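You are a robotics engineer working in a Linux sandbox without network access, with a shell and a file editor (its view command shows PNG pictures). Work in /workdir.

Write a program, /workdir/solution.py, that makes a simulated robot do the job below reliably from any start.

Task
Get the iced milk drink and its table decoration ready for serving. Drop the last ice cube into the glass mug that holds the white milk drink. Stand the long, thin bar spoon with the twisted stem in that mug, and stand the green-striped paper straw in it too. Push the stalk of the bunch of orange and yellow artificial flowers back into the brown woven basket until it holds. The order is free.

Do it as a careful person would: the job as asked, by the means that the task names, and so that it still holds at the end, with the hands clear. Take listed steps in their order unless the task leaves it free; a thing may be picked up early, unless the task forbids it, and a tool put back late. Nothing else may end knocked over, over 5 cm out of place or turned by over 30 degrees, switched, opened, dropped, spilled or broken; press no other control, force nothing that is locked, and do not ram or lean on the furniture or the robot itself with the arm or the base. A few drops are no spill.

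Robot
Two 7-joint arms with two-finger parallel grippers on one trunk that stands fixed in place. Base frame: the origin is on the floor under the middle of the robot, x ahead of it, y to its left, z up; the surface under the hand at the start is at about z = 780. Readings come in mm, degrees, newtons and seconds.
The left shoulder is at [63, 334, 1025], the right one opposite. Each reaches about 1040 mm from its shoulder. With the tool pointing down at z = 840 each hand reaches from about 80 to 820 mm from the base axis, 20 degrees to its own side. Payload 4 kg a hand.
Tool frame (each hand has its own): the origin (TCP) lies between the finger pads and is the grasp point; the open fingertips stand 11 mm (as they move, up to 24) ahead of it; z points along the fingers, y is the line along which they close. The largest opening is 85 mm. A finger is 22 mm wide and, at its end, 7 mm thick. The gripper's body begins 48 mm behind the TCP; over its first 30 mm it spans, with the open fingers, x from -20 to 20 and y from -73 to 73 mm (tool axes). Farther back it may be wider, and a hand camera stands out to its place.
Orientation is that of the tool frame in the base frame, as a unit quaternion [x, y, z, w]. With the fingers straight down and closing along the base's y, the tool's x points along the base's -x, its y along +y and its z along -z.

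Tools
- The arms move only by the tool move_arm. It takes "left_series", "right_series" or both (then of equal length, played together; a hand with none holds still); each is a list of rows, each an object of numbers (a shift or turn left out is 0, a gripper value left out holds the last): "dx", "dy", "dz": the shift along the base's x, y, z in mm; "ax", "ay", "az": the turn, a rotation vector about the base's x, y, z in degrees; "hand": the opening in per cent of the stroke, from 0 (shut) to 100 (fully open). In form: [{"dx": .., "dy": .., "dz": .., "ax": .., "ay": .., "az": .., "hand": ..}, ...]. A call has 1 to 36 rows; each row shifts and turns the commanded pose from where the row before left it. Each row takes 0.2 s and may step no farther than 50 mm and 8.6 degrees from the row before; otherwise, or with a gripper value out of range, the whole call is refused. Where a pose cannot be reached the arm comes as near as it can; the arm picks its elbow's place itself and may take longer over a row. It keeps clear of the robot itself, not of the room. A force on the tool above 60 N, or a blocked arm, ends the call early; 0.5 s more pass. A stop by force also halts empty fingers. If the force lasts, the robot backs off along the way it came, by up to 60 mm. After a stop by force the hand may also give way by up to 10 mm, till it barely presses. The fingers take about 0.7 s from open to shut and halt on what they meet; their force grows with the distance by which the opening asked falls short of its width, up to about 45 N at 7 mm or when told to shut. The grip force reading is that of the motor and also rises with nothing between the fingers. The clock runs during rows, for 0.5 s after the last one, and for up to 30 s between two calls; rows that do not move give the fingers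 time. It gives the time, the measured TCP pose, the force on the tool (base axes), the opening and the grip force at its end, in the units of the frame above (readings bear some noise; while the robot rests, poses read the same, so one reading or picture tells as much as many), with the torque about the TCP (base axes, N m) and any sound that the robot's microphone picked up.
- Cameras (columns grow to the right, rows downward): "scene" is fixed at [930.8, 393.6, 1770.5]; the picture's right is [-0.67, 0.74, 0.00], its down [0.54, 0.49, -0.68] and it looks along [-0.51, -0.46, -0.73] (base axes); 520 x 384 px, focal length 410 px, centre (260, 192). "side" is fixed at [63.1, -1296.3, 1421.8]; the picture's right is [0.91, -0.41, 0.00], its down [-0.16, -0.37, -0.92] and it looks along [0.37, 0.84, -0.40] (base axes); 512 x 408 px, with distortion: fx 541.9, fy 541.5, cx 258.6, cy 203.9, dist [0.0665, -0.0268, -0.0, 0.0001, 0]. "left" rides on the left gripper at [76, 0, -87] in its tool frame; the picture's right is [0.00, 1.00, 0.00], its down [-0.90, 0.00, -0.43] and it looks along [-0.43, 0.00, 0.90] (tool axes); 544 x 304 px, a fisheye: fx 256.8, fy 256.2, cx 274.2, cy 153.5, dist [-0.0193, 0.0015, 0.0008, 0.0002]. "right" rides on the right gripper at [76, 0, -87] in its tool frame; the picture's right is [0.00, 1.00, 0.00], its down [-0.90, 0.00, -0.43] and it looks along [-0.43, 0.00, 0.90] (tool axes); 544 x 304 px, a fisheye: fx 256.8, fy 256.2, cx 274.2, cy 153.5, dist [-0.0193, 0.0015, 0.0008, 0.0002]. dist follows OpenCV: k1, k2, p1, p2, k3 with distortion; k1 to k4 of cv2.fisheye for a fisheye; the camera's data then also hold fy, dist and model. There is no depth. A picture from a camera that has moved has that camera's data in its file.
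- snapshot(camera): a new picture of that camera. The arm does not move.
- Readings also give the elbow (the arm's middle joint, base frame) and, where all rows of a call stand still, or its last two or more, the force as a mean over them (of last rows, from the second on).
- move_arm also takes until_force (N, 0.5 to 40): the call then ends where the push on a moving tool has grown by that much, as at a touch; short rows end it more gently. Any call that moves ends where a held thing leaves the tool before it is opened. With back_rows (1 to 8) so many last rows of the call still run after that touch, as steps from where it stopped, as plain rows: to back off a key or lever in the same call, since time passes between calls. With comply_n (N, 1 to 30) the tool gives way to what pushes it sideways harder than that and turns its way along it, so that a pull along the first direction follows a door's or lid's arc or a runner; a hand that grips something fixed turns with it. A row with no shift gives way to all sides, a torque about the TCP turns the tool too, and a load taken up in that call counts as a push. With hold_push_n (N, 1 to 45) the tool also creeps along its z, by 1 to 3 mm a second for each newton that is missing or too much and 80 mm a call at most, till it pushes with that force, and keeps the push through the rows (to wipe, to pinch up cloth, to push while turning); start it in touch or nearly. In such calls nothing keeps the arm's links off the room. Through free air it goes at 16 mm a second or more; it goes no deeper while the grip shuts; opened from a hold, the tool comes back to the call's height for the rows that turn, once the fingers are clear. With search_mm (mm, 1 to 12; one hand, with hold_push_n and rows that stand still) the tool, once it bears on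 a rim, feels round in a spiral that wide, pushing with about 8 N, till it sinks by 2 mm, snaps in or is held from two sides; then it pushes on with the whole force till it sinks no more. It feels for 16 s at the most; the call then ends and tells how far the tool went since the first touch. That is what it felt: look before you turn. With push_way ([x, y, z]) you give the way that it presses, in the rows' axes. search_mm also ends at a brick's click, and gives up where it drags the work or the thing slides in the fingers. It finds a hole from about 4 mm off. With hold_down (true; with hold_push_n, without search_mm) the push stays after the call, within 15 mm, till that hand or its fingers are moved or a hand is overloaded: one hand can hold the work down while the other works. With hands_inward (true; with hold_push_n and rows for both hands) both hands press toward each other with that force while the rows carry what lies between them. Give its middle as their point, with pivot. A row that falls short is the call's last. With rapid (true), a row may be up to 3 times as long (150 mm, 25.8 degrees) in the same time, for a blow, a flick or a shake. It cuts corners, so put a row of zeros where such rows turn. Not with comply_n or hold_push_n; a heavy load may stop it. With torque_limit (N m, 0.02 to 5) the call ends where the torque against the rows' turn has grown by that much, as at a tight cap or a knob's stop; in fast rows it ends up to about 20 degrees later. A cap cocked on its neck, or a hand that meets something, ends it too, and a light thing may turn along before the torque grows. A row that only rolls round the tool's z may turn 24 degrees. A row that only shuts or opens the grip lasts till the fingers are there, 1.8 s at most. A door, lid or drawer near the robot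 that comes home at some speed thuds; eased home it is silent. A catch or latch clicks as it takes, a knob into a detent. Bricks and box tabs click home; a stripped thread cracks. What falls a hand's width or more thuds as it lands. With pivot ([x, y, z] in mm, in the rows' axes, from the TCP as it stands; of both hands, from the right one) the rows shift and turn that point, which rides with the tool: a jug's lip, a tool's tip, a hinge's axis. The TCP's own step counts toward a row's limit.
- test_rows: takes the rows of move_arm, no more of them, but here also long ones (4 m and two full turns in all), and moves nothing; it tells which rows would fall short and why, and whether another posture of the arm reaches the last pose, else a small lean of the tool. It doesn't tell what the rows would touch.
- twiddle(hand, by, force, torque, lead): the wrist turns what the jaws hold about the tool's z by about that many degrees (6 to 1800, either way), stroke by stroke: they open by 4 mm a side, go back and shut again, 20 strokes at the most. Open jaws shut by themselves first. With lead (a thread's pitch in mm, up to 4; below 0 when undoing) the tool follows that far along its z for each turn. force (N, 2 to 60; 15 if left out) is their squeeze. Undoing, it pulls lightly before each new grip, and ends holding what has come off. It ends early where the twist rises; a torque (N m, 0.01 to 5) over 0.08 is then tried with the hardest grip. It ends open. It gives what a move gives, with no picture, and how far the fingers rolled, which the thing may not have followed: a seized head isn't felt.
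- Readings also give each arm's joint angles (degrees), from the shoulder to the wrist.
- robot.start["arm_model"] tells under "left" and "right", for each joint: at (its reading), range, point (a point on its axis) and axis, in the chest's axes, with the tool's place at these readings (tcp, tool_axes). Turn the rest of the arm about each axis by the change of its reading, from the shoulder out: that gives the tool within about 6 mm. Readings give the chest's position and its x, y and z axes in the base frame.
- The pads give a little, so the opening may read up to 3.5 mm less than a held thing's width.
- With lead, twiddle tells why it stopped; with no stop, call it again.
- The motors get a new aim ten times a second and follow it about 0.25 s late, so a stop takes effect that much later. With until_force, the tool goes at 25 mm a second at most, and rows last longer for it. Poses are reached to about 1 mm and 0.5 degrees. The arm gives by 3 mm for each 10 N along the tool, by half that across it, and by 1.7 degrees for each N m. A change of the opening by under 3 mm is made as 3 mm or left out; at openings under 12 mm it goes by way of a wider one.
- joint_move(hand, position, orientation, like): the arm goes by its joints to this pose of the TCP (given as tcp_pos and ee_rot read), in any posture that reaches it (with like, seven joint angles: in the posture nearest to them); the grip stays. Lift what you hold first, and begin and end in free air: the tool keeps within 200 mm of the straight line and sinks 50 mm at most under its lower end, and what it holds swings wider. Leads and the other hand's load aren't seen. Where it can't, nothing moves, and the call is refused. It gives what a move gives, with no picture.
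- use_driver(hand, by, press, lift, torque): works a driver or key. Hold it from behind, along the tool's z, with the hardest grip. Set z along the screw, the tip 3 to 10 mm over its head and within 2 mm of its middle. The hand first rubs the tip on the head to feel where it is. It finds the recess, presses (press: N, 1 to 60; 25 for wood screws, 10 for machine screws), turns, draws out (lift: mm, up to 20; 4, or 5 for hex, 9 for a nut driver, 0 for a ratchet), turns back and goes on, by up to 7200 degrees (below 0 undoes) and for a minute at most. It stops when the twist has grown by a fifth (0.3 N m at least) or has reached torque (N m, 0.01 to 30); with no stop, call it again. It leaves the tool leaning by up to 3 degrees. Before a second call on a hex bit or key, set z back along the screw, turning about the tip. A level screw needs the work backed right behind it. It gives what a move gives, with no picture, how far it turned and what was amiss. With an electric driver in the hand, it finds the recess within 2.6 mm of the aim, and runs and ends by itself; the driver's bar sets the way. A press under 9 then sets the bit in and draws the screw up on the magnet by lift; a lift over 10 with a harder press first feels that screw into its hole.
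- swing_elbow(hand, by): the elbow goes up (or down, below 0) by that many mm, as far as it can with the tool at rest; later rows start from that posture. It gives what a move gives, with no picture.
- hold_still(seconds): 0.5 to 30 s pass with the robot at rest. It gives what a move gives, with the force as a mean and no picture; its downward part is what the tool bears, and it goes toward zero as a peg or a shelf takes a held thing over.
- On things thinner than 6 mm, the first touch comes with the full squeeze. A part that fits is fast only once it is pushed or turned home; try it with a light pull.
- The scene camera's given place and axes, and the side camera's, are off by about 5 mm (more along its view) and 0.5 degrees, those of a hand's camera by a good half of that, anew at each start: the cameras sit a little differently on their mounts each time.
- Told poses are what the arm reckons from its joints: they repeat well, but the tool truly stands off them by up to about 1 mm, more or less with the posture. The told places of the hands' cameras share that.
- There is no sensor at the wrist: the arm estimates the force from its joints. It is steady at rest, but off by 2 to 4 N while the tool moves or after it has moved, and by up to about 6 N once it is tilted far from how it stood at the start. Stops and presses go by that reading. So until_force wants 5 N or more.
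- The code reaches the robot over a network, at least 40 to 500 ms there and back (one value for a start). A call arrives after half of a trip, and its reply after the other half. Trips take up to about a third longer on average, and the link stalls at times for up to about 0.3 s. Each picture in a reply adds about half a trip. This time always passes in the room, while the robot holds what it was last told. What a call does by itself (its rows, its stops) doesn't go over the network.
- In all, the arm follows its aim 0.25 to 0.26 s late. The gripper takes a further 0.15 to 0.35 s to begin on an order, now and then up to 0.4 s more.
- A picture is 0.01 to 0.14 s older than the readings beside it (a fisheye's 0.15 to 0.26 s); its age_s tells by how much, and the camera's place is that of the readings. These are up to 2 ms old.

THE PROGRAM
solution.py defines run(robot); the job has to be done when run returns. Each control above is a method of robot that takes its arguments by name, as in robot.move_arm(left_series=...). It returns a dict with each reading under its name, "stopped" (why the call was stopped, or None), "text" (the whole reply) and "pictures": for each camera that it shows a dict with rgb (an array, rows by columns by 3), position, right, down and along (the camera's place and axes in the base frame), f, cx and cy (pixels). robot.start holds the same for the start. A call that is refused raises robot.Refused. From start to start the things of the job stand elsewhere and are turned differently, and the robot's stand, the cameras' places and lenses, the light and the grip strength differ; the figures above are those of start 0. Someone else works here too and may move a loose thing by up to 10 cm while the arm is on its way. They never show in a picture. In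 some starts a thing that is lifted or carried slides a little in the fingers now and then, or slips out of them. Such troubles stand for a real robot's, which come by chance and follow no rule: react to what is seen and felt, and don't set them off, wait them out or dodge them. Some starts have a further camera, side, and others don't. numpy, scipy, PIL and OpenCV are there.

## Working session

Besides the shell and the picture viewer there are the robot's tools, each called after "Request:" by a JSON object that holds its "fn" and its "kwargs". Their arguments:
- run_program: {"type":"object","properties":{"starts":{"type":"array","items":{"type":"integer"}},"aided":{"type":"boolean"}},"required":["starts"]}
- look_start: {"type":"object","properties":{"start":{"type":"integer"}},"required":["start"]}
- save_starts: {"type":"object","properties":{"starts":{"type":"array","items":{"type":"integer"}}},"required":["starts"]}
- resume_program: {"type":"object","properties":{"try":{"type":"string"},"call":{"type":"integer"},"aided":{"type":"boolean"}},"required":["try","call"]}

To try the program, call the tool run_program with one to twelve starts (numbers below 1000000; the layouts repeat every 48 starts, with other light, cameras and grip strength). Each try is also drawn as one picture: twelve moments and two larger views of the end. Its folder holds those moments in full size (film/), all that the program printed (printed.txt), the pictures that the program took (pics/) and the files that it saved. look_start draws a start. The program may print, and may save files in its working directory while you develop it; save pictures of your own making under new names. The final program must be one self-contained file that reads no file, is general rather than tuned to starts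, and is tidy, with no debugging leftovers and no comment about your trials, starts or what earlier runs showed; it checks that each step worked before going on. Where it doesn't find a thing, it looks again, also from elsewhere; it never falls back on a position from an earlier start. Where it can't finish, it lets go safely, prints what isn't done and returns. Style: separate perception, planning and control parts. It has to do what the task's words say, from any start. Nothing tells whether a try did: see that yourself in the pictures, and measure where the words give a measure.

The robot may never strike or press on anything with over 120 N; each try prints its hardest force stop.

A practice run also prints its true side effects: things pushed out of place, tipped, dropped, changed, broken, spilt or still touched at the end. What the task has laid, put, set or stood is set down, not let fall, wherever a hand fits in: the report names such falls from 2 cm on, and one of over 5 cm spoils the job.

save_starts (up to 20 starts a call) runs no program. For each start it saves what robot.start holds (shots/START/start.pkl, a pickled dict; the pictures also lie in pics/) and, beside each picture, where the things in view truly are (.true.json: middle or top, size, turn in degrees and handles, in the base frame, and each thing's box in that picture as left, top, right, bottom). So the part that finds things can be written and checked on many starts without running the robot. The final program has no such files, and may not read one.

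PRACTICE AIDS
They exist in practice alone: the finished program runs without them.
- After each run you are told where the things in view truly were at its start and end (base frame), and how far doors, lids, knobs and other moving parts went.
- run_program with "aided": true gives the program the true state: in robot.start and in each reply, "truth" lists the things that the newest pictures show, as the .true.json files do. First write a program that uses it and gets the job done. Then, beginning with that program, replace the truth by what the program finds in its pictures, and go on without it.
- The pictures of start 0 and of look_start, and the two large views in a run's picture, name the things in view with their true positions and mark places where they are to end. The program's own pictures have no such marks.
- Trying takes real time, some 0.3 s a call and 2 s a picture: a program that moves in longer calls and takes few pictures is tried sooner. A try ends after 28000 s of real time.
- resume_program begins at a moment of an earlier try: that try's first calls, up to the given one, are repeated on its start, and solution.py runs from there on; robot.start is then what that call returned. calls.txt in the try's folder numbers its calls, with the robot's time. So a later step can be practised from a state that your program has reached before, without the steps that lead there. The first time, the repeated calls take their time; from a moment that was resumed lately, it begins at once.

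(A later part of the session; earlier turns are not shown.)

```bash
cd /workdir; cat src/d_control.py src/c_plan.py
```

```text
# ======================================================================================
# Control
# ======================================================================================

class Robot:
    """Moves the arms and the fingers, takes pictures and keeps the latest readings."""

    STROKE = 85.0

    def __init__(self, robot):
        self.robot = robot
        self.reading = robot.start
        self.planner = Planner(robot.start)
        self.aim = {hand: self.pose(hand) for hand in HANDS}
        self.sounds = ""
        self.mounting = {hand: Mounting() for hand in HANDS}

    def pose(self, hand):
        rotation = Rotation.from_quat(self.reading[hand + "_ee_rot"]).as_matrix()
        return Pose(np.array(self.reading[hand + "_tcp_pos"]), rotation)

    def joints(self, hand):
        return np.array(self.reading[hand + "_joint angles"])

    def width(self, hand):
        return self.reading[hand + "_width"]

    def squeeze(self, hand):
        return self.reading[hand + "_grip_force"]

    def push(self, hand):
        """The force with which the hand presses down."""
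        return self.reading[hand + "_wrist_force"][2]

    def holds(self, hand, hold):
        return hold.widths[0] < self.width(hand) < hold.widths[1] and self.squeeze(hand) > 1.5

    def settle(self):
        self.reading = self.robot.hold_still(seconds=0.5)

    def view(self, hand, tag=""):
        self.settle()
        reply = self.robot.snapshot(camera=hand)
        view = View(reply["pictures"][hand], self.pose(hand), self.width(hand), self.mounting[hand])
        record(self, view, reply, hand, tag)  # DEV
        return view

    def take(self, hand, reply):
        """Keeps the readings of a call that moved a hand; gives the reason if it was stopped."""
        self.reading = reply
        self.sounds += "".join(line for line in reply["text"].splitlines() if line.startswith("heard"))
        if reply["stopped"]:
            self.aim[hand] = self.pose(hand)
        return reply["stopped"]

    def send(self, hand, rows, **options):
        reply = self.robot.move_arm(**{hand + "_series": rows}, **options)
        trace("rows", hand, len(rows), options, reply)  # DEV
        return self.take(hand, reply)

    def feel(self, hand, *goals, step=30.0, **options):
        """Leads the tool through the poses by rows; gives the reason if it was stopped."""
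        poses = [self.aim[hand]]
        for goal in goals:
            poses += poses[-1].steps_to(goal, step, min(8.0, step / 3))
        rows = []
        for a, b in zip(poses, poses[1:]):
            values = np.concatenate([b.p - a.p, Rotation.from_matrix(b.R @ a.R.T).as_rotvec(degrees=True)])
            rows.append(dict(zip(("dx", "dy", "dz", "ax", "ay", "az"), map(float, values))))
        for first in range(0, len(rows), 36):
            stopped = self.send(hand, rows[first:first + 36], **options)
            if stopped:
                return stopped
        self.aim[hand] = poses[-1]
        return None

    def move(self, hand, *goals, **options):
        """Leads the tool through the poses by rows, where nothing should be in its way."""
        stopped = self.feel(hand, *goals, **options)
        if stopped:
            raise Trouble(f"the {hand} hand was {stopped}")
        if norm(self.pose(hand).p - self.aim[hand].p) > 18:
            raise Trouble(f"the {hand} hand falls short of where it is sent")

    def leave(self, hand, *goals, step=15.0):
        """Leads the tool out of a narrow place, and goes on if a thing slips from it on the way."""
        for goal in goals:
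            if self.feel(hand, goal, step=step):
                self.feel(hand, goal, step=step)

    @contextmanager
    def venture(self, hand, *way_out):
        """However the block ends, the hand leaves by these poses."""
        try:
            yield
        finally:
            self.leave(hand, *way_out)

    def grip(self, hand, opening):
        rows = [{"hand": float(np.clip(100 * opening / self.STROKE, 0, 100))}]
        if self.send(hand, rows):
            self.send(hand, rows)

    def grip_gently(self, hand, width):
        """Takes a thin-walled thing. The fingers land up to a millimetre off what is asked, so they are asked for
        just under its width, and anew until they bear on it."""
        for under in np.linspace(0.4, 0.8, 24):
            self.grip(hand, width - under)
            if self.squeeze(hand) >= 3.5:
                return
            self.grip(hand, width + 8)

    def hop(self, hand, q):
        """Goes to a nearby posture by the joints, or by rows where that is refused; tells whether it got there."""
        goal = self.planner.arms[hand].pose(q)
        try:
            reply = self.robot.joint_move(hand=hand, position=goal.p.tolist(), like=q.tolist(),
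                                          orientation=Rotation.from_matrix(goal.R).as_quat().tolist())
        except self.robot.Refused:
            trace("refused")  # DEV
            self.move(hand, goal)
        else:
            trace("hop", hand, "", "", reply)  # DEV
            self.aim[hand] = goal
            if self.take(hand, reply):
                raise Trouble(f"the {hand} hand was {reply['stopped']}")
        return np.abs(self.joints(hand) - q).max() < 20 and norm(self.pose(hand).p - goal.p) < 10

    def travel(self, hand, options, things, target, loads):
        """Cruises to the first pose of the best option that can be reached, and gives that option's poses."""
        other = other_hand(hand)
        other_arm = self.planner.whole_arm(other, self.joints(other), self.width(other), loads.get(other, NOTHING))
        room = Room(other_arm, things, target, loads.get(hand, NOTHING), self.width(hand))
        for tries in (600, 1200, 2400):
            ranked = self.planner.choose(hand, self.joints(hand), options, room, tries)
            trace("ranked", hand, len(options), [(int(i), round(c)) for i, _, c in ranked[:4]])  # DEV
            for index, posture, _ in ranked[:5]:
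                path = self.planner.route(hand, self.joints(hand), posture, room)
                if path is None:
                    continue
                if all(self.hop(hand, q) for q in self.planner.hops(hand, path)):
                    return options[index][1]
                break
        raise Unreachable(f"the {hand} arm finds no way to where it is needed")


# ======================================================================================
# Planning
# ======================================================================================

class Arm:
    """Kinematics of one arm; every method takes many postures at once."""

    def __init__(self, model, chest, chest_axes):
        self.at = np.radians(model["at"])
        self.low, self.high = np.array(model["range"]).T
        self.points = np.array(model["point"] + [model["tcp"]]) @ chest_axes + chest
        self.axes = unit(np.array(model["axis"]) @ chest_axes)
        self.tool = (np.array(model["tool_axes"]) @ chest_axes).T
        self.skews = [np.cross(np.eye(3), axis) for axis in self.axes]
        self.shoulder = self.points[1]

    def chain(self, q):
        """Places of the joints and the TCP, the joints' axes, and the tool's orientation."""
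        q = np.radians(np.atleast_2d(q)) - self.at
        sines, versines = np.sin(q)[..., None, None], 1 - np.cos(q)[..., None, None]
        rotation, points, axes = np.eye(3), [np.tile(self.points[0], (len(q), 1))], []
        for j, skew in enumerate(self.skews):
            rotation = rotation @ (np.eye(3) + sines[:, j] * skew + versines[:, j] * (skew @ skew))
            axes.append(rotation @ self.axes[j])
            points.append(points[-1] + rotation @ (self.points[j + 1] - self.points[j]))
        return np.stack(points, 1), np.stack(axes, 1), rotation @ self.tool

    def pose(self, q):
        points, _, tool = self.chain(q)
        return Pose(points[0, -1], tool[0])

    def solve(self, p, R, q, rounds, margin):
        """Least joint motion from each posture to its pose, and whether the pose was reached."""
        for i in range(rounds + 1):
            points, axes, tool = self.chain(q)
            twist = Rotation.from_matrix(R @ tool.transpose(0, 2, 1)).as_rotvec()
            miss = np.hstack([(p - points[:, -1]) / 300, twist])
            if i == rounds:
                return q, norm(miss) < 0.004
            jacobian_t = np.concatenate([np.cross(axes, points[:, -1:] - points[:, :-1]) / 300, axes], 2)
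            damping = (1e-4 + 0.05 * norm(miss) ** 2)[:, None, None] * np.eye(6)
            step = jacobian_t @ np.linalg.solve(jacobian_t.transpose(0, 2, 1) @ jacobian_t + damping, miss[..., None])
            q = np.clip(q + np.degrees(step[..., 0]), self.low + margin, self.high - margin)

    def slack(self, q):
        """Distance to the nearest joint limit, or to a straight elbow."""
        return np.minimum(np.minimum(q - self.low, self.high - q).min(-1), np.abs(q[..., 3]) - 8)


def hand_balls(opening):
    """Balls (x, y, z, radius in tool axes) that cover the hand, its camera and the wrist."""
    side = opening / 2
    pairs = [(0, side + 3, 11, 12), (0, side + 6, -10, 14), (0, side + 12, -32, 22), (0, side / 3 + 41, -64, 23),
             (58, 28, -160, 24)]
    singles = [(0, 0, -80, 40), (0, 0, -120, 44), (0, 0, -165, 48), (0, 0, -215, 48), (0, 0, -265, 48),
               (84, 0, -100, 23), (55, 0, -118, 16), (-42, 0, -105, 27)]
    return np.array(pairs + [(x, -y, z, r) for x, y, z, r in pairs] + singles, float)


def rod_balls(a, b, radius):
    """Balls along the line from a to b."""
    count = max(2, math.ceil(norm(np.subtract(b, a)) / max(radius, 15)) + 1)
    return np.column_stack([np.linspace(a, b, count), np.full(count, radius)])


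def ring_balls(radius, z, size):
    return np.column_stack([ring(radius, z, 12), np.full(12, size)])


def carried(balls, pose):
    return np.column_stack([pose.to_room(balls[:, :3]), balls[:, 3]])


def clearance(balls, others):
    return (norm(balls[:, None, :3] - others[:, :3]) - balls[:, None, 3] - others[:, 3]).min()


@dataclass
class Room:
    """What one arm has to keep clear of, and what it carries. Only a cruising arm keeps clear of its target."""
    other_arm: np.ndarray
    things: np.ndarray
    target: np.ndarray
    load: np.ndarray
    opening: float


class Planner:
    """Chooses postures and finds ways between them."""

    CRUISE = TABLE + 160
    UNSEEN = TABLE + 80
    STAND = TABLE - 35
    CEILING = TABLE + 680
    FARTHEST = 1060.0
    LINK_RADIUS = 55.0
    POST_RADIUS = 35.0
    WEIGHTS = np.array([1.0, 1.0, 0.7, 0.7, 0.6, 0.6, 0.5])

    def __init__(self, start):
        chest, axes = np.array(start["chest position"]), np.array(start["chest axes"])
        self.arms = {hand: Arm(start["arm_model"][hand], chest, axes) for hand in HANDS}
        self.random = np.random.default_rng(0)

    def balls(self, hand, q, opening=85.0, load=NOTHING):
        """Centres and radii of the balls of the links, the hand and the load, and how many are of the links."""
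        points, _, tool = self.arms[hand].chain(q)
        shoulder, elbow, wrist = points[:, 1:2], points[:, 3:4], points[:, 5:6]
        links = np.concatenate([shoulder + (elbow - shoulder) * np.linspace(0, 1, 7)[:, None],
                                elbow + (wrist - elbow) * np.linspace(0.2, 1, 5)[:, None]], 1)
        local = np.vstack([hand_balls(opening), load])
        held = local[:, :3] @ tool.transpose(0, 2, 1) + points[:, -1:]
        radii = np.concatenate([np.full(links.shape[1], self.LINK_RADIUS), local[:, 3]])
        return np.concatenate([links, held], 1), radii, links.shape[1]

    def column(self, hand):
        shoulder = self.arms[hand].shoulder
        return rod_balls(at_height(shoulder, self.STAND), shoulder, self.LINK_RADIUS)

    def whole_arm(self, hand, q, opening=85.0, load=NOTHING):
        centres, radii, _ = self.balls(hand, q, opening, load)
        return np.vstack([np.column_stack([centres[0], radii]), self.column(hand)])

    def gap(self, hand, q, room, cruising):
        """Least free space of each posture; only a cruising hand has to stay above all that stands on the table."""
        centres, radii, links = self.balls(hand, q, room.opening, room.load)
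        lowest, over_table = centres[..., 2] - radii, centres[..., 0] + radii > 200
        floor = np.full(len(radii), self.CRUISE if cruising else self.UNSEEN)
        if not cruising:
            floor[links:] = np.where(np.vstack([hand_balls(0), room.load])[:, 2] > -200, -np.inf, self.UNSEEN - 20)

        def apart(part, balls):
            if not len(balls):
                return np.full(len(centres), np.inf)
            offsets = centres[:, part, None] - balls[..., :3]
            return (norm(offsets) - radii[part, None] - balls[..., 3]).min((1, 2))

        upper_arm = np.concatenate([centres[:, None, :6], np.full((len(centres), 1, 6, 1), self.LINK_RADIUS)], -1)
        return np.min([(lowest - np.where(over_table, floor, self.STAND + 20)).min(1),
                       self.CEILING - centres[:, links, 2],
                       (self.FARTHEST - centres[..., 0] - radii).min(1) + (0 if cruising else 100),
                       (norm(centres[..., :2]) - radii - self.POST_RADIUS).min(1) - 25,
                       apart(slice(None), room.other_arm) - (30 if cruising else 5),
                       (apart(slice(None), np.vstack([room.things, room.target])) if cruising
                        else apart(slice(len(radii) - len(room.load)), room.things) / 2),
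                       apart(slice(links - 2, None), self.column(hand)) - 20,
                       apart(slice(links, None), upper_arm) - 15], 0)

    def follow(self, hand, q, paths, room):
        """Least joint slack and least free space when each posture is led along its list of poses by rows."""
        arm, length = self.arms[hand], max(map(len, paths))
        slack, gap = arm.slack(q), np.full(len(q), np.inf)
        for i in range(length):
            poses = [path[min(i, len(path) - 1)] for path in paths]
            q, reached = arm.solve(np.array([s.p for s in poses]), np.array([s.R for s in poses]), q, 4, 0)
            slack = np.where(reached, np.minimum(slack, arm.slack(q)), -1)
            gap = np.minimum(gap, self.gap(hand, q, room, False))
        return q, slack, gap

    def choose(self, hand, q_now, options, room, tries=600):
        """Ranks (option, posture) pairs. An option is (cost, poses): the arm cruises to the first pose and goes
        through the others by rows."""
        if not options:
            return []
        arm = self.arms[hand]
        each = max(6, tries // len(options))
        index = np.repeat(np.arange(len(options)), each)
        seeds = self.random.uniform(arm.low + 15, arm.high - 15, (len(index), 7))
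        seeds[::each] = q_now
        seeds[1::each] = q_now + self.random.normal(0, 25, (len(options), 7))
        first = [poses[0] for _, poses in options]
        q, reached = arm.solve(np.array([s.p for s in first])[index], np.array([s.R for s in first])[index],
                               seeds, 30, 4)
        q, index = q[reached], index[reached]
        if len(q):
            clear = self.gap(hand, q, room, True) > 0
            q, index = q[clear], index[clear]
        if not len(q):
            return []
        paths = {i: self.rows_of(options[i][1]) for i in set(index)}
        _, slack, gap = self.follow(hand, q, [paths[i] for i in index], room)
        elbow = arm.chain(q)[0][:, 3, 2]
        cost = (np.array([options[i][0] for i in index]) + 0.25 * norm((q - q_now) * self.WEIGHTS)
                + 4 * np.maximum(0, 18 - slack) + 3 * np.maximum(0, 25 - gap) + 0.1 * np.maximum(0, 1200 - elbow))
        return [(index[k], q[k], cost[k]) for k in np.argsort(cost) if slack[k] > 2 and gap[k] > 0]

    @staticmethod
    def rows_of(poses):
        return poses[:1] + [step for a, b in zip(poses, poses[1:]) for step in a.steps_to(b, 30, 8)]

    def route(self, hand, start, goal, room):
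        """Postures between which the joints can turn evenly without touching anything, or None."""
        arm = self.arms[hand]
        least = min(0.0, self.gap(hand, start, room, True)[0] - 1)

        def free(a, b):
            count = int(np.abs(b - a).max() / 3) + 2
            return self.gap(hand, np.linspace(a, b, count), room, True).min() >= least

        if free(start, goal):
            return [start, goal]
        trees = [[start], [goal]]
        parents = [[None], [None]]

        def grow(side, target):
            near = int(np.argmin(norm((np.array(trees[side]) - target) * self.WEIGHTS)))
            way = target - trees[side][near]
            new = trees[side][near] + way * min(1, 40 / max(norm(way), 1e-6))
            if not free(trees[side][near], new):
                return None
            trees[side].append(new)
            parents[side].append(near)
            return new

        def branch(side):
            nodes, i = [], len(trees[side]) - 1
            while i is not None:
                nodes.append(trees[side][i])
                i = parents[side][i]
            return nodes

        for i in range(400):
            target = start + (goal - start) * self.random.random() + self.random.normal(0, 20 + i / 5, 7)
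            new = grow(i % 2, np.clip(target, arm.low + 5, arm.high - 5))
            met = new
            while met is not None:
                met = grow(1 - i % 2, new)
                if met is not None and np.allclose(met, new):
                    return self.shortened(branch(0)[::-1] + branch(1)[1:], free)
        return None

    @staticmethod
    def shortened(path, free):
        short, i = [path[0]], 0
        while i < len(path) - 1:
            i = next(j for j in range(len(path) - 1, i, -1) if j == i + 1 or free(path[i], path[j]))
            short.append(path[i])
        return short

    def hops(self, hand, path):
        """Cuts a route into pieces over which the tool stays near its straight line."""
        arm, cut = self.arms[hand], []

        def split(a, b):
            track = arm.chain(np.linspace(a, b, 9))[0][:, -1]
            if np.abs(b - a).max() > 60 or norm(track - np.linspace(track[0], track[-1], 9)).max() > 35:
                split(a, (a + b) / 2)
                split((a + b) / 2, b)
            else:
                cut.append(b)

        for a, b in zip(path, path[1:]):
            split(a, b)
        return cut
```

```bash
cd /workdir; cat src/b_see.py src/b_t.py
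```

```text
# ======================================================================================
# Perception
# ======================================================================================

WORKTOP = np.array([[190.0, -680.0], [1030.0, 680.0]])


def blur(image, sigma):
    return cv2.GaussianBlur(np.asarray(image, np.float32), (0, 0), sigma)


def ramp(values, low, high):
    return np.clip((values - low) / (high - low), 0, 1).astype(np.float32)


@dataclass
class Mounting:
    """What has been learnt of a hand camera: its error on the mount (shift, rotation vector) and its colour cast."""
    error: np.ndarray = field(default_factory=lambda: np.zeros(6))
    cast: np.ndarray = field(default_factory=lambda: np.ones(3))


class View:
    """One picture of a hand camera, the geometry that goes with it, and maps of what its pixels look like."""

    FIELD = 1.03

    def __init__(self, picture, tool, opening, mounting):
        self.rgb, self.tool, self.opening, self.mounting = picture["rgb"], tool, opening, mounting
        self.focal = np.array([picture["f"], picture.get("fy", picture["f"])])
        self.centre = np.array([picture["cx"], picture["cy"]])
        self.lens = np.array(picture["dist"][:4], float)
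        self.told = Pose(np.array(picture["position"], float), frame(picture["along"], picture["right"]))

    @property
    def eye(self):
        error = self.mounting.error
        return self.told * Pose(error[:3], Rotation.from_rotvec(error[3:], degrees=True).as_matrix())

    def bent(self, angle):
        return 1 + angle ** 2 * np.polyval(self.lens[::-1], angle ** 2)

    def project(self, points):
        local = self.eye.to_tool(points)
        radius = np.hypot(local[..., 0], local[..., 1]) + 1e-9
        angle = np.minimum(np.arctan2(radius, local[..., 2]), 1.5)
        return local[..., :2] * (angle * self.bent(angle) / radius)[..., None] * self.focal + self.centre

    def rays(self, pixels):
        flat = (np.asarray(pixels, float) - self.centre) / self.focal
        angle = radius = norm(flat) + 1e-9
        for _ in range(4):
            angle = radius / self.bent(angle)
        return np.concatenate([flat * (np.sin(angle) / radius)[..., None], np.cos(angle)[..., None]], -1) @ self.eye.R.T

    def on_level(self, pixels, z):
        rays = self.rays(pixels)
        return self.eye.p + rays * (z - self.eye.p[2]) / rays[..., 2:]

    def sample(self, points, *maps):
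        """How far each point is in plain view (0 to 1), followed by the values of the maps there."""
        pixels = self.project(points).astype(np.float32)
        table = pixels.reshape(-1, pixels.shape[-2], 2)
        return [cv2.remap(image, table, None, cv2.INTER_LINEAR).reshape(pixels.shape[:-1] + image.shape[2:])
                for image in (self.clear,) + maps]

    def sharpness(self, points):
        """How far this view counts at these points: 1 nearby, less from afar."""
        return 1 / (1 + (norm(points - self.eye.p) / 520) ** 6)

    @cached_property
    def clear(self):
        """1 where the room is seen, 0 on the fingers and outside the lens's circle."""
        rows, columns = np.indices(self.rgb.shape[:2])
        mask = (norm((np.dstack([columns, rows]) - self.centre) / self.focal) < self.FIELD).astype(np.uint8)
        side, tip = self.opening / 2, 24 - 13 * (self.opening / 85) ** 2
        pad = [(11, side - 1, tip + 2), (11, side + 9, tip + 2), (11, side - 1, -16), (14, side + 15, -12)]
        knuckle = [(14, side + 2, -12), (14, side + 17, -12), (18, side + 32, -34), (18, side / 3 + 66, -70),
                   (18, max(side - 14, 7), -55)]
        for part, sign in itertools.product((pad, knuckle), (1, -1)):
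            corners = [(x * front, y * sign, z) for x, y, z in part for front in (1, -1)]
            outline = cv2.convexHull(self.project(self.tool.to_room(corners)).round().astype(np.int32))
            cv2.fillConvexPoly(mask, outline, 0)
        return cv2.erode(mask, np.ones((3, 3), np.uint8), borderValue=0).astype(np.float32)

    @cached_property
    def colour(self):
        return (self.rgb / 255 / self.mounting.cast).astype(np.float32)

    @cached_property
    def light(self):
        """Logarithm of the brightness, to which shade and exposure only add a constant."""
        return np.log(self.rgb.mean(2, dtype=np.float32) / 255 + 0.04)

    @cached_property
    def dark(self):
        return -self.light

    @cached_property
    def thin(self):
        """High on thin things, whether lighter or darker than what is behind them."""
        behind = cv2.medianBlur(((self.light + 3.3) * 75).astype(np.uint8), 17) / 75 - 3.3
        return blur(np.minimum(np.abs(blur(self.light, 0.6) - behind), 0.4), 0.8)

    def tint(self, *weights):
        colour = blur(self.colour, 0.7)
        return colour @ np.float32(weights) / (colour.mean(2) + 0.04)

    @cached_property
    def green(self):
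        return self.tint(-0.5, 1, -0.5)

    @cached_property
    def green_nearby(self):
        """High on all of the straw, also between its stripes."""
        return cv2.dilate(self.green, np.ones((5, 5), np.uint8))

    @cached_property
    def gleam(self):
        """High on steel and on the straw's stripes of both colours, low on the reddish table."""
        return self.light + 3 * self.green

    @cached_property
    def blue(self):
        return self.tint(-0.5, -0.5, 1)

    @cached_property
    def frost(self):
        """Higher on ice than on milk, be that in the shade or overexposed."""
        return self.blue - 0.3 * self.light

    @cached_property
    def warm(self):
        return self.tint(1, -0.5, -0.5)

    @cached_property
    def bloom(self):
        """1 on orange and yellow, else 0."""
        bright = ramp(self.light - np.median(self.light), -0.7, -0.2)
        return bright * ramp(-self.blue, 0.22, 0.42) * ramp(self.tint(1, -1, 0), -0.28, -0.12)

    @cached_property
    def leaf(self):
        return ramp(self.green, 0.1, 0.25) * (1 - self.bloom)

    @cached_property
    def flowers(self):
        """Three maps in one: orange, yellow and green."""
        orange = self.bloom * ramp(self.tint(1, -1, 0), 0.05, 0.2)
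        return np.dstack([orange, self.bloom - orange, self.leaf])


class Sheet:
    """A level grid of points, on which pictures are laid flat."""

    def __init__(self, low, high, pitch):
        self.low, self.pitch = np.asarray(low, float)[:2], pitch
        counts = np.ceil((np.asarray(high)[:2] - self.low) / pitch).astype(int) + 1
        self.xy = self.low + pitch * np.moveaxis(np.indices(counts), 0, -1)

    def at(self, z):
        return np.dstack([self.xy, np.full(self.xy.shape[:2], z)])


def calibrate(views):
    """Learns a camera's colour cast from the table, and its error on the mount from the table's grain,
    which has to lie in the same place in all views."""
    mounting, sheet, half, reach = views[0].mounting, Sheet(*WORKTOP, 2.0), 16, 7
    table = sheet.at(TABLE)
    flats, tints = [], []
    for view in views:
        seen, light, rgb = view.sample(table, view.light, view.rgb)
        seen = (seen > 0.99) & (norm(table - view.eye.p) < 1.5 * (view.eye.p[2] - TABLE))
        grain = blur(light, 0.8) - blur(light, 4)
        flats.append((np.tanh(grain / 0.05), ndimage.minimum_filter(seen, 2 * (half + reach) + 1, mode="constant")))
        tints.append(np.log(rgb[seen] + 1.0) - np.log(rgb[seen] + 1.0).mean(1, keepdims=True))
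    mounting.cast = np.exp(np.median(np.vstack(tints), 0))

    pairs = []
    for (a, (flat_a, seen_a)), (b, (flat_b, seen_b)) in itertools.combinations(zip(views, flats), 2):
        spots, shifts, weights = [], [], []
        for i, j in np.argwhere((seen_a & seen_b)[::12, ::12]) * 12:
            wide = half + reach
            match = cv2.matchTemplate(flat_b[i - wide:i + wide + 1, j - wide:j + wide + 1],
                                      flat_a[i - half:i + half + 1, j - half:j + half + 1], cv2.TM_CCOEFF_NORMED)
            u, v = np.unravel_index(match.argmax(), match.shape)
            if match[u, v] < 0.45 or max(abs(u - reach), abs(v - reach)) == reach:
                continue
            top = match[u - 1:u + 2, v - 1:v + 2]
            slope = np.array([top[2, 1] - top[0, 1], top[1, 2] - top[1, 0]]) / 2
            twist = (top[0, 2] + top[2, 0] - top[0, 0] - top[2, 2]) / 4
            bend = np.array([[-np.diff(top[:, 1], 2)[0], twist], [twist, -np.diff(top[1], 2)[0]]])
            if np.linalg.eigvalsh(bend)[0] > 0.01:
                spots.append(table[i, j])
                shifts.append([*(sheet.pitch * (np.array([u, v]) - reach + np.linalg.solve(bend, slope))), 0])
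                weights.append(np.linalg.cholesky(bend / (1.1 - match[u, v])))
        if spots:
            pairs.append((a, a.project(spots), b, b.project(np.add(spots, shifts)), np.array(weights)))

    def misfit(error):
        mounting.error = error
        apart = [np.einsum("ni,nij->nj", (a.on_level(in_a, TABLE) - b.on_level(in_b, TABLE))[:, :2], weights).ravel()
                 for a, in_a, b, in_b, weights in pairs]
        return np.concatenate(apart + [error / [5, 5, 5, 0.7, 0.7, 0.7]])

    for scale in (2.0, 0.3):
        mounting.error = optimize.least_squares(misfit, mounting.error, loss="cauchy", f_scale=scale).x
    calibrate.info = sum(len(p[1]) for p in pairs), np.median(np.abs(misfit(mounting.error)))  # DEV
    for view in views:
        view.__dict__.pop("clear", None)


@dataclass
class Cue:
    """A trait by which a thing is known: on a map of the view, points on the thing outdo points beside it.
    Both are stacks of point lists in the thing's own axes; the least of `on` is set against `rival` of `off`."""
    map: str
    on: list
    off: list = None
    scale: float = 0.1
    margin: float = 0.0
    rival: object = np.max

    def evidence(self, view, poses):
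        """For each pose, the mean evidence (-1 to 1 a point) and the share of the points that is in view."""
        stack = np.array(self.on + (self.off or []), float)
        points = stack.reshape(-1, 3) @ poses.R.transpose(0, 2, 1) + poses.p[:, None]
        seen, values = (a.reshape(-1, *stack.shape[:2]) for a in view.sample(points, getattr(view, self.map)))
        beside = self.rival(values[:, len(self.on):], 1) if self.off else 0
        lead = values[:, :len(self.on)].min(1) - beside - self.margin
        seen = seen.min(1) * view.sharpness(points.mean(1))[:, None]
        return (seen * lead / (np.abs(lead) + self.scale)).mean(1), seen.mean(1)


def judge(views, cues, poses, doubt=0.12, strictness=7.0):
    """How well each of many poses fits the views, up to 1. The weakest cues count most, and what is hardly seen
    scores low."""
    evidence, seen = np.sum([[cue.evidence(view, poses) for cue in cues] for view in views], 0).transpose(1, 0, 2)
    merits = (evidence + 0.25 * doubt) / (seen + doubt)
    return -np.log(np.exp(-strictness * merits).mean(0)) / strictness * (seen / (seen + doubt)).mean(0)


def varied(pose, changes):
    """Many poses: this one shifted and turned about its origin by each row of changes."""
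    turns = Rotation.from_rotvec(changes[:, 3:], degrees=True).as_matrix()
    return Pose(pose.p + changes[:, :3], turns @ pose.R)


def sliding(shift, angle=0):
    """The changes by which a thing varies that stays on its level."""
    return np.diag([shift, shift, 0, 0, 0, angle])[[0, 1, 5] if angle else [0, 1]]


def hinge(pose, height, axis, degrees):
    """The change that turns a pose about an axis through a point on its z axis."""
    return np.concatenate([np.cross(pose.z * height, axis) * math.radians(degrees), np.multiply(axis, degrees)])


def refine(views, cues, pose, spread, rounds=9, count=160):
    """The best score near a pose, and the pose that has it. Each row of spread is a change by which it may vary."""
    random = np.random.default_rng(0)
    mean, cover = np.zeros(len(spread)), np.eye(len(spread))
    for _ in range(rounds):
        draws = random.multivariate_normal(mean, cover, count)
        draws[0] = mean
        best = draws[np.argsort(-judge(views, cues, varied(pose, draws @ spread)))[:count // 8]]
        mean, cover = best.mean(0), 0.25 * cover + 0.75 * np.cov(best.T)
    found = varied(pose, mean[None] @ spread)
    return judge(views, cues, found)[0], found[0]


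def best_fit(views, cues, guesses, spread, least, expected=None):
    """The best of the refined guesses, if it scores at least so much. Being where it is expected counts for it."""
    fits = [refine(views, cues, guess, spread) for guess in guesses + ([expected] if expected else [])]
    best_fit.fits = sorted(fits, key=lambda fit: -fit[0])  # DEV
    if expected:
        fits = [(score + 0.1 * (norm(pose.p - expected.p) < 12), pose) for score, pose in fits]
    score, pose = max(fits, key=lambda fit: fit[0], default=(-1, None))
    return pose if score >= least else None


def region(around, reach):
    """The corners of the part of the table that is searched."""
    return WORKTOP if around is None else np.clip([around[:2] - reach, around[:2] + reach], *WORKTOP)


def likely_spots(views, cues, z, around, count=6):
    """Places on a level at which rough cues fit best."""
    points = Sheet(*region(around, 140), 5.0).at(z)
    batches = np.array_split(points.reshape(-1, 3), 1 + points.size // 9000)
    scores = np.concatenate([judge(views, cues, Pose(p, np.eye(3)[None])) for p in batches]).reshape(points.shape[:2])
    peaks = (scores == ndimage.maximum_filter(scores, 9)) & (scores > 0)
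    return points[peaks][np.argsort(-scores[peaks])[:count]]


def scan(views, cues, spot, reach, yaws=(0,), pitch=3.0):
    """The pose that fits best of a lattice around a spot."""
    steps = np.arange(-reach, reach + 1, pitch)
    poses = varied(Pose(spot), np.array([(x, y, 0, 0, 0, yaw) for x in steps for y in steps for yaw in yaws]))
    return poses[judge(views, cues, poses).argmax()]


def ring(radius, z=0.0, count=32):
    angles = np.linspace(0, 2 * np.pi, count, endpoint=False)
    return np.column_stack([radius * np.cos(angles), radius * np.sin(angles), np.full(count, z)])


def square(side, z=0.0):
    edge = np.column_stack([np.full(5, side / 2), np.linspace(-8, 8, 5), np.full(5, z)])
    return np.vstack([edge @ turn(UP, angle) for angle in range(0, 360, 90)])


def along(low, high, aside=0.0, count=24):
    return np.column_stack([np.zeros(count), np.full(count, aside), np.linspace(low, high, count)])


def oval(middle, length, width, grown):
    x, y, z = ring(1, 0, 20).T
    return np.column_stack([z, y * (width / 2 + grown), middle + x * (length / 2 + grown)])


# Mug, basket and ice cube ---------------------------------------------------------------

def with_handle(views, mug):
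    """The mug turned to its handle, if several views show that: a faint bar of glass with a dark spot at its bend."""
    bar, bend = np.linspace([54, 0, -19], [84, 0, -26], 8), np.linspace([79, 0, -23], [86, 0, -30], 4)
    cues = [Cue(name, [part], [part + [0, aside, 0] for aside in (-15, 15)], scale)
            for name, part, scale in (("thin", bar, 0.04), ("dark", bend, 0.15))]
    found = scan(views, cues, mug.p, 0, range(0, 360, 3))
    return found if len(views) > 1 and judge(views, cues, found[None])[0] > 0.19 else None


def find_mug(views, around, expected):
    """The middle of the mug's rim, x toward the handle. It is a bright disc of milk below a thin bright ring."""
    milk, floor = MILK_LEVEL - MUG_RIM, MUG_FLOOR - MUG_RIM
    rough = [Cue("light", [ring(MILK_RADIUS - 6, milk, 12)], [ring(MILK_RADIUS + 6, milk, 12)], 0.25)]
    cues = [Cue("light", [ring(MILK_RADIUS - gap, milk)], [ring(MILK_RADIUS + gap, z) for z in (milk, floor)], 0.15,
                rival=np.min) for gap in (2, 5)]
    cues += [Cue("light", [ring(MUG_RADIUS)], [ring(MUG_RADIUS - 4), ring(MUG_RADIUS + 4)], 0.06, rival=np.mean)]
    guesses = [scan(views, cues, spot, 12) for spot in likely_spots(views, rough, MUG_RIM, around)]
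    mug = best_fit(views, cues, guesses, sliding(1.5), 0.42, expected)
    return mug and Pose(mug.p, (with_handle(views, mug) or expected or mug).R)


def hole_cues():
    return [Cue("dark", [ring(HOLE_RADIUS - gap, 0, 16)], [ring(HOLE_RADIUS + gap, 0, 16)], 0.15) for gap in (1.5, 4)]


def find_basket(views, around, expected):
    """The mouth of the basket's hole. The basket is a reddish brown rim above green foam with a black hole in it."""
    rim = BASKET_RIM - FOAM_LEVEL
    rough = [Cue("green", [ring(16, 0, 12)], None, 0.08, 0.05),
             Cue("warm", [ring(BASKET_RADIUS, rim, 12)], [ring(16, 0, 12)], 0.15, 0.1),
             Cue("blue", [ring(16, 0, 12), ring(BASKET_RADIUS, rim, 12)], None, 0.1, -0.3)]
    cues = rough + hole_cues() + [Cue("dark", [ring(BASKET_RADIUS, rim)], [ring(BASKET_RADIUS + 22, rim)], 0.2)]
    guesses = [scan(views, cues, spot, 27) for spot in likely_spots(views, rough, FOAM_LEVEL, around)]
    return best_fit(views, cues, guesses, sliding(1.5), 0.31, expected)


def hole_in_slit(view, expected):
    """The basket's hole, as the hand that holds the bunch sees it between its shut fingers."""
    view.clear = np.ones_like(view.light)
    return best_fit([view], hole_cues(), [scan([view], hole_cues(), expected.p, 10, pitch=1.0)], sliding(0.5), 0.61)


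def find_bowl(views, cube):
    """The glass bowl is a thin dark ring around the cube."""
    beside = [ring(BOWL_RADIUS + gap, 0, 48) for gap in (-4, 4)]
    cues = [Cue("dark", [ring(BOWL_RADIUS, 0, 48)], beside, 0.06, rival=np.mean)]
    return best_fit(views, cues, [scan(views, cues, at_height(cube.p, BOWL_RIM), 54)], sliding(1.5), 0.22)


def find_ice(views, around, expected):
    """The middle of the cube, a pale, bluish box. In the bowl its x axis is the one that points most to the wall."""
    ends = (ICE_HEIGHT / 2 - 1, 1 - ICE_HEIGHT / 2)
    rough = [Cue(name, [ring(7, 0, 8)], [ring(26, 0, 8)], scale) for name, scale in (("light", 0.15), ("blue", 0.08))]
    cues = [Cue(name, [square(ICE_SIDE - 2 * gap, z) for z in ends], [square(ICE_SIDE + 2 * gap, z) for z in ends],
                scale, rival=np.min)
            for name, gap, scale in (("light", 1.8, 0.15), ("light", 4, 0.15), ("blue", 4, 0.04))]
    cues += [Cue("blue", [ring(6, 5, 12)], None, 0.02, 0.07)]
    level = expected.p[2] if expected else BOWL_FLOOR + ICE_HEIGHT / 2
    guesses = [scan(views, cues, spot, 9, range(0, 90, 15)) for spot in likely_spots(views, rough, level, around, 8)]
    cube = best_fit(views, cues, guesses, sliding(1.5, 7), 0.4, expected)
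    if not cube:
        return None
    fits = best_fit.fits  # DEV
    if expected and norm(cube.p - expected.p) < 12:
        outward = expected.R[:, 0]
    else:
        bowl = find_bowl(views, cube)
        level, outward = (BOWL_FLOOR if bowl else TABLE) + ICE_HEIGHT / 2, cube.p - (bowl or cube).p
    best_fit.fits = fits  # DEV
    turns = [cube.R @ turn(UP, angle) for angle in range(0, 360, 90)]
    return Pose(at_height(cube.p, level), max(turns, key=lambda R: R[:, 0] @ outward))


def floating_ice(views, mug):
    """Whether the cube is in the mug: a bluish square on the milk, or a dark one where that is overexposed."""
    for view, (name, scale, margin) in itertools.product(views, (("frost", 0.02, 0.015), ("dark", 0.05, 0.04))):
        cues = [Cue(name, [square(ICE_SIDE - 2 * gap)], [square(ICE_SIDE + 2 * gap)], scale, margin) for gap in (2, 4)]
        guess = scan([view], cues, at_height(mug.p, MILK_LEVEL), 21, range(0, 90, 15))
        if best_fit([view], cues, [guess], sliding(1.5, 7), 0.3):
            return True
    return False


# Straw and spoon: the origin is the foot (the spoon's bowl), z runs along the stick ------

def lines_on_table(views, name, length, around, count=30):
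    """Middles and directions of the best thin ridges of a map that lie on the table and are so long."""
    sheet = Sheet(*region(around, 300), 1.5)
    points, total, weight = sheet.at(STICK_LEVEL), 0, 0.1
    for view in views:
        seen, values = view.sample(points, getattr(view, name))
        seen = cv2.erode(seen, np.ones((7, 7))) * view.sharpness(points)
        total, weight = total + seen * (values - blur(values * seen, 25) / (blur(seen, 25) + 1e-6)), weight + seen
    image, side = (total / weight).astype(np.float32), int(norm(points.shape[:2]))
    lines = []
    for angle in np.arange(0, 180, 1.5):
        axes = turn(UP, angle)[:2, :2]
        corner = np.array(image.shape) / 2 - axes @ [side / 2, side / 2]
        turned = cv2.warpAffine(image, np.column_stack([axes[::-1, ::-1], corner[::-1]]), (side, side),
                                flags=cv2.INTER_LINEAR | cv2.WARP_INVERSE_MAP)
        turned = cv2.blur(turned, (1, 21))
        ridge = turned - np.maximum(np.roll(turned, 4, 1), np.roll(turned, -4, 1))
        ridge = cv2.blur(ridge / (np.abs(ridge) + 0.06), (1, int(length / sheet.pitch)))
        for _ in range(3):
            _, value, _, (j, i) = cv2.minMaxLoc(ridge)
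            middle = sheet.low + sheet.pitch * (corner + axes @ [i, j])
            lines.append((value, at_height(middle, STICK_LEVEL), heading(angle)))
            ridge[max(0, i - 100):i + 100, max(0, j - 8):j + 8] = 0
    kept = []
    for _, middle, way in sorted(lines, key=lambda line: -line[0]):
        if all(norm(np.cross(middle - m, w)) > 12 or norm(middle - m) > length or abs(way @ w) < 0.97 for m, w in kept):
            kept.append((middle, way))
    return kept[:count]


def lying_cues(name):
    """The straw is a bright green line that ends; the spoon is a glinting grey line between a bowl and a disc."""
    length = STICK_LENGTH[name]
    if name == "straw":
        ends = [np.vstack([along(gap, gap * 3, 0, 4), along(length - gap, length - gap * 3, 0, 4)]) for gap in (2, -2)]
        lines = {aside: along(4, length - 4, aside, 36) for aside in (-6, -1, 0, 1, 6)}
        return [Cue("green", [lines[0]], [lines[-6], lines[6]], 0.04, 0.04),
                Cue("gleam", [lines[-1], lines[1]], [lines[-6], lines[6]], 0.3),
                Cue("gleam", ends[:1], ends[1:], 0.5)]
    cues = [Cue("gleam", [along(start, start + 75)], [along(start, start + 75, aside)], 0.1)
            for start in (43, 118, 193) for aside in (-5, 5)]
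    stem = [along(50 + ahead, 250 + ahead, aside, 36) for ahead in (0, 4, 8) for aside in (-1.5, 1.5)]
    cues += [Cue("green", [along(50, 250, 9, 36)], stem, 0.02, -0.095)]
    return cues + [Cue("green", [oval(*shape, -gap)], [oval(*shape, gap)], 0.02)
                   for shape in ((20, 38, 24), (length - 8, 17, 16)) for gap in (2.5, 4.5)]


def find_stick(name, views, around, expected):
    """A stick that lies on the table."""
    cues, steps = lying_cues(name), np.arange(-90, 91, 3.0)[:, None] - STICK_LENGTH[name] / 2
    guesses = []
    for middle, way in lines_on_table(views, *(("green", 180) if name == "straw" else ("gleam", 220)), around):
        for ahead in (way, -way):
            if not expected or ahead @ expected.z > -0.9:
                feet, R = middle + ahead * steps, frame(ahead, UP)
                scores = judge(views, cues, Pose(feet, R[None]))
                guesses.append((scores.max(), Pose(feet[scores.argmax()], R)))
    guesses = [pose for _, pose in sorted(guesses, key=lambda guess: -guess[0])[:5]]
    return best_fit(views, cues, guesses, sliding(2, 0.7), 0.22 if name == "straw" else 0.3, expected)


def shaft_cues(name, low, high):
    """A stick in the air is a thin line before any background, and the straw a green one."""
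    ends = np.linspace(low, high, 4)
    maps = [("thin", 0.04, 0.01)] + [("green", 0.03, 0.0)] * (name == "straw")
    return [Cue(map_name, [along(a, b)], [along(a, b) + aside for aside in ring(9, 0, 4)], scale, margin, np.mean)
            for a, b in zip(ends, ends[1:]) for map_name, scale, margin in maps]


def held_stick(name, view, expected, hold):
    """A stick that the other hand holds so far from its foot: it may have turned between the pads."""
    across, cues = expected.R[:, 1], shaft_cues(name, 10, hold - 30)
    pivot, deep = expected.to_room([0, 0, hold]), np.cross(across, expected.z)
    tries = [(angle, expected.turned(turn(across, angle), pivot).shifted(deep * shift))
             for angle in np.arange(-70, 70.1, 0.5) for shift in range(-8, 9, 2)]
    poses = Pose(np.array([pose.p for _, pose in tries]), np.array([pose.R for _, pose in tries]))
    best = poses[(judge([view], cues, poses) - 0.004 * np.minimum(np.abs([a for a, _ in tries]), 25)).argmax()]
    ways = np.array([hinge(best, hold, across, 0.5), [*np.cross(across, best.z), 0, 0, 0]])
    return best_fit([view], cues, [best], ways, 0.18, expected)


def standing_stick(name, views, mug, expected):
    """A stick that stands in the mug and leans on its rim: a thin line that is green, or else dark on the milk."""
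    feet = np.vstack([ring(radius, MUG_FLOOR - MUG_RIM, radius) for radius in (29, 20, 10)])
    feet, rests = np.moveaxis(list(itertools.product(feet, ring(MUG_RADIUS - 6, 0, 120))), 1, 0)
    z = unit(rests - feet)
    y = unit(np.cross(UP, z))
    poses = Pose(mug.p + feet, np.stack([np.cross(y, z), y, z], -1))[z[:, 2] < 0.98]
    cues = shaft_cues(name, 110, STICK_LENGTH[name] - 12)
    if name == "straw":
        cues += [Cue("green_nearby", [along(low, low + 55)], None, 0.02, 0.085) for low in (70, 125)]
    else:
        cues += [Cue("dark", [along(68, 100)], [along(68, 100, aside)], 0.1, 0.15) for aside in (-6, 6)]
        cues += [Cue("green", [along(70, 190, 9)], [along(70 + up, 190 + up) for up in (0, 4, 8)], 0.02, -0.07)]
    scores = np.concatenate([judge(views, cues, poses[part]) for part in np.array_split(np.arange(len(poses.p)), 8)])
    spread = np.diag([1.5, 1.5, 0, 0.7, 0.7, 0])[[0, 1, 3, 4]]
    return best_fit(views, cues, [poses[i] for i in np.argsort(-scores)[:3]], spread, 0.13, expected)
```

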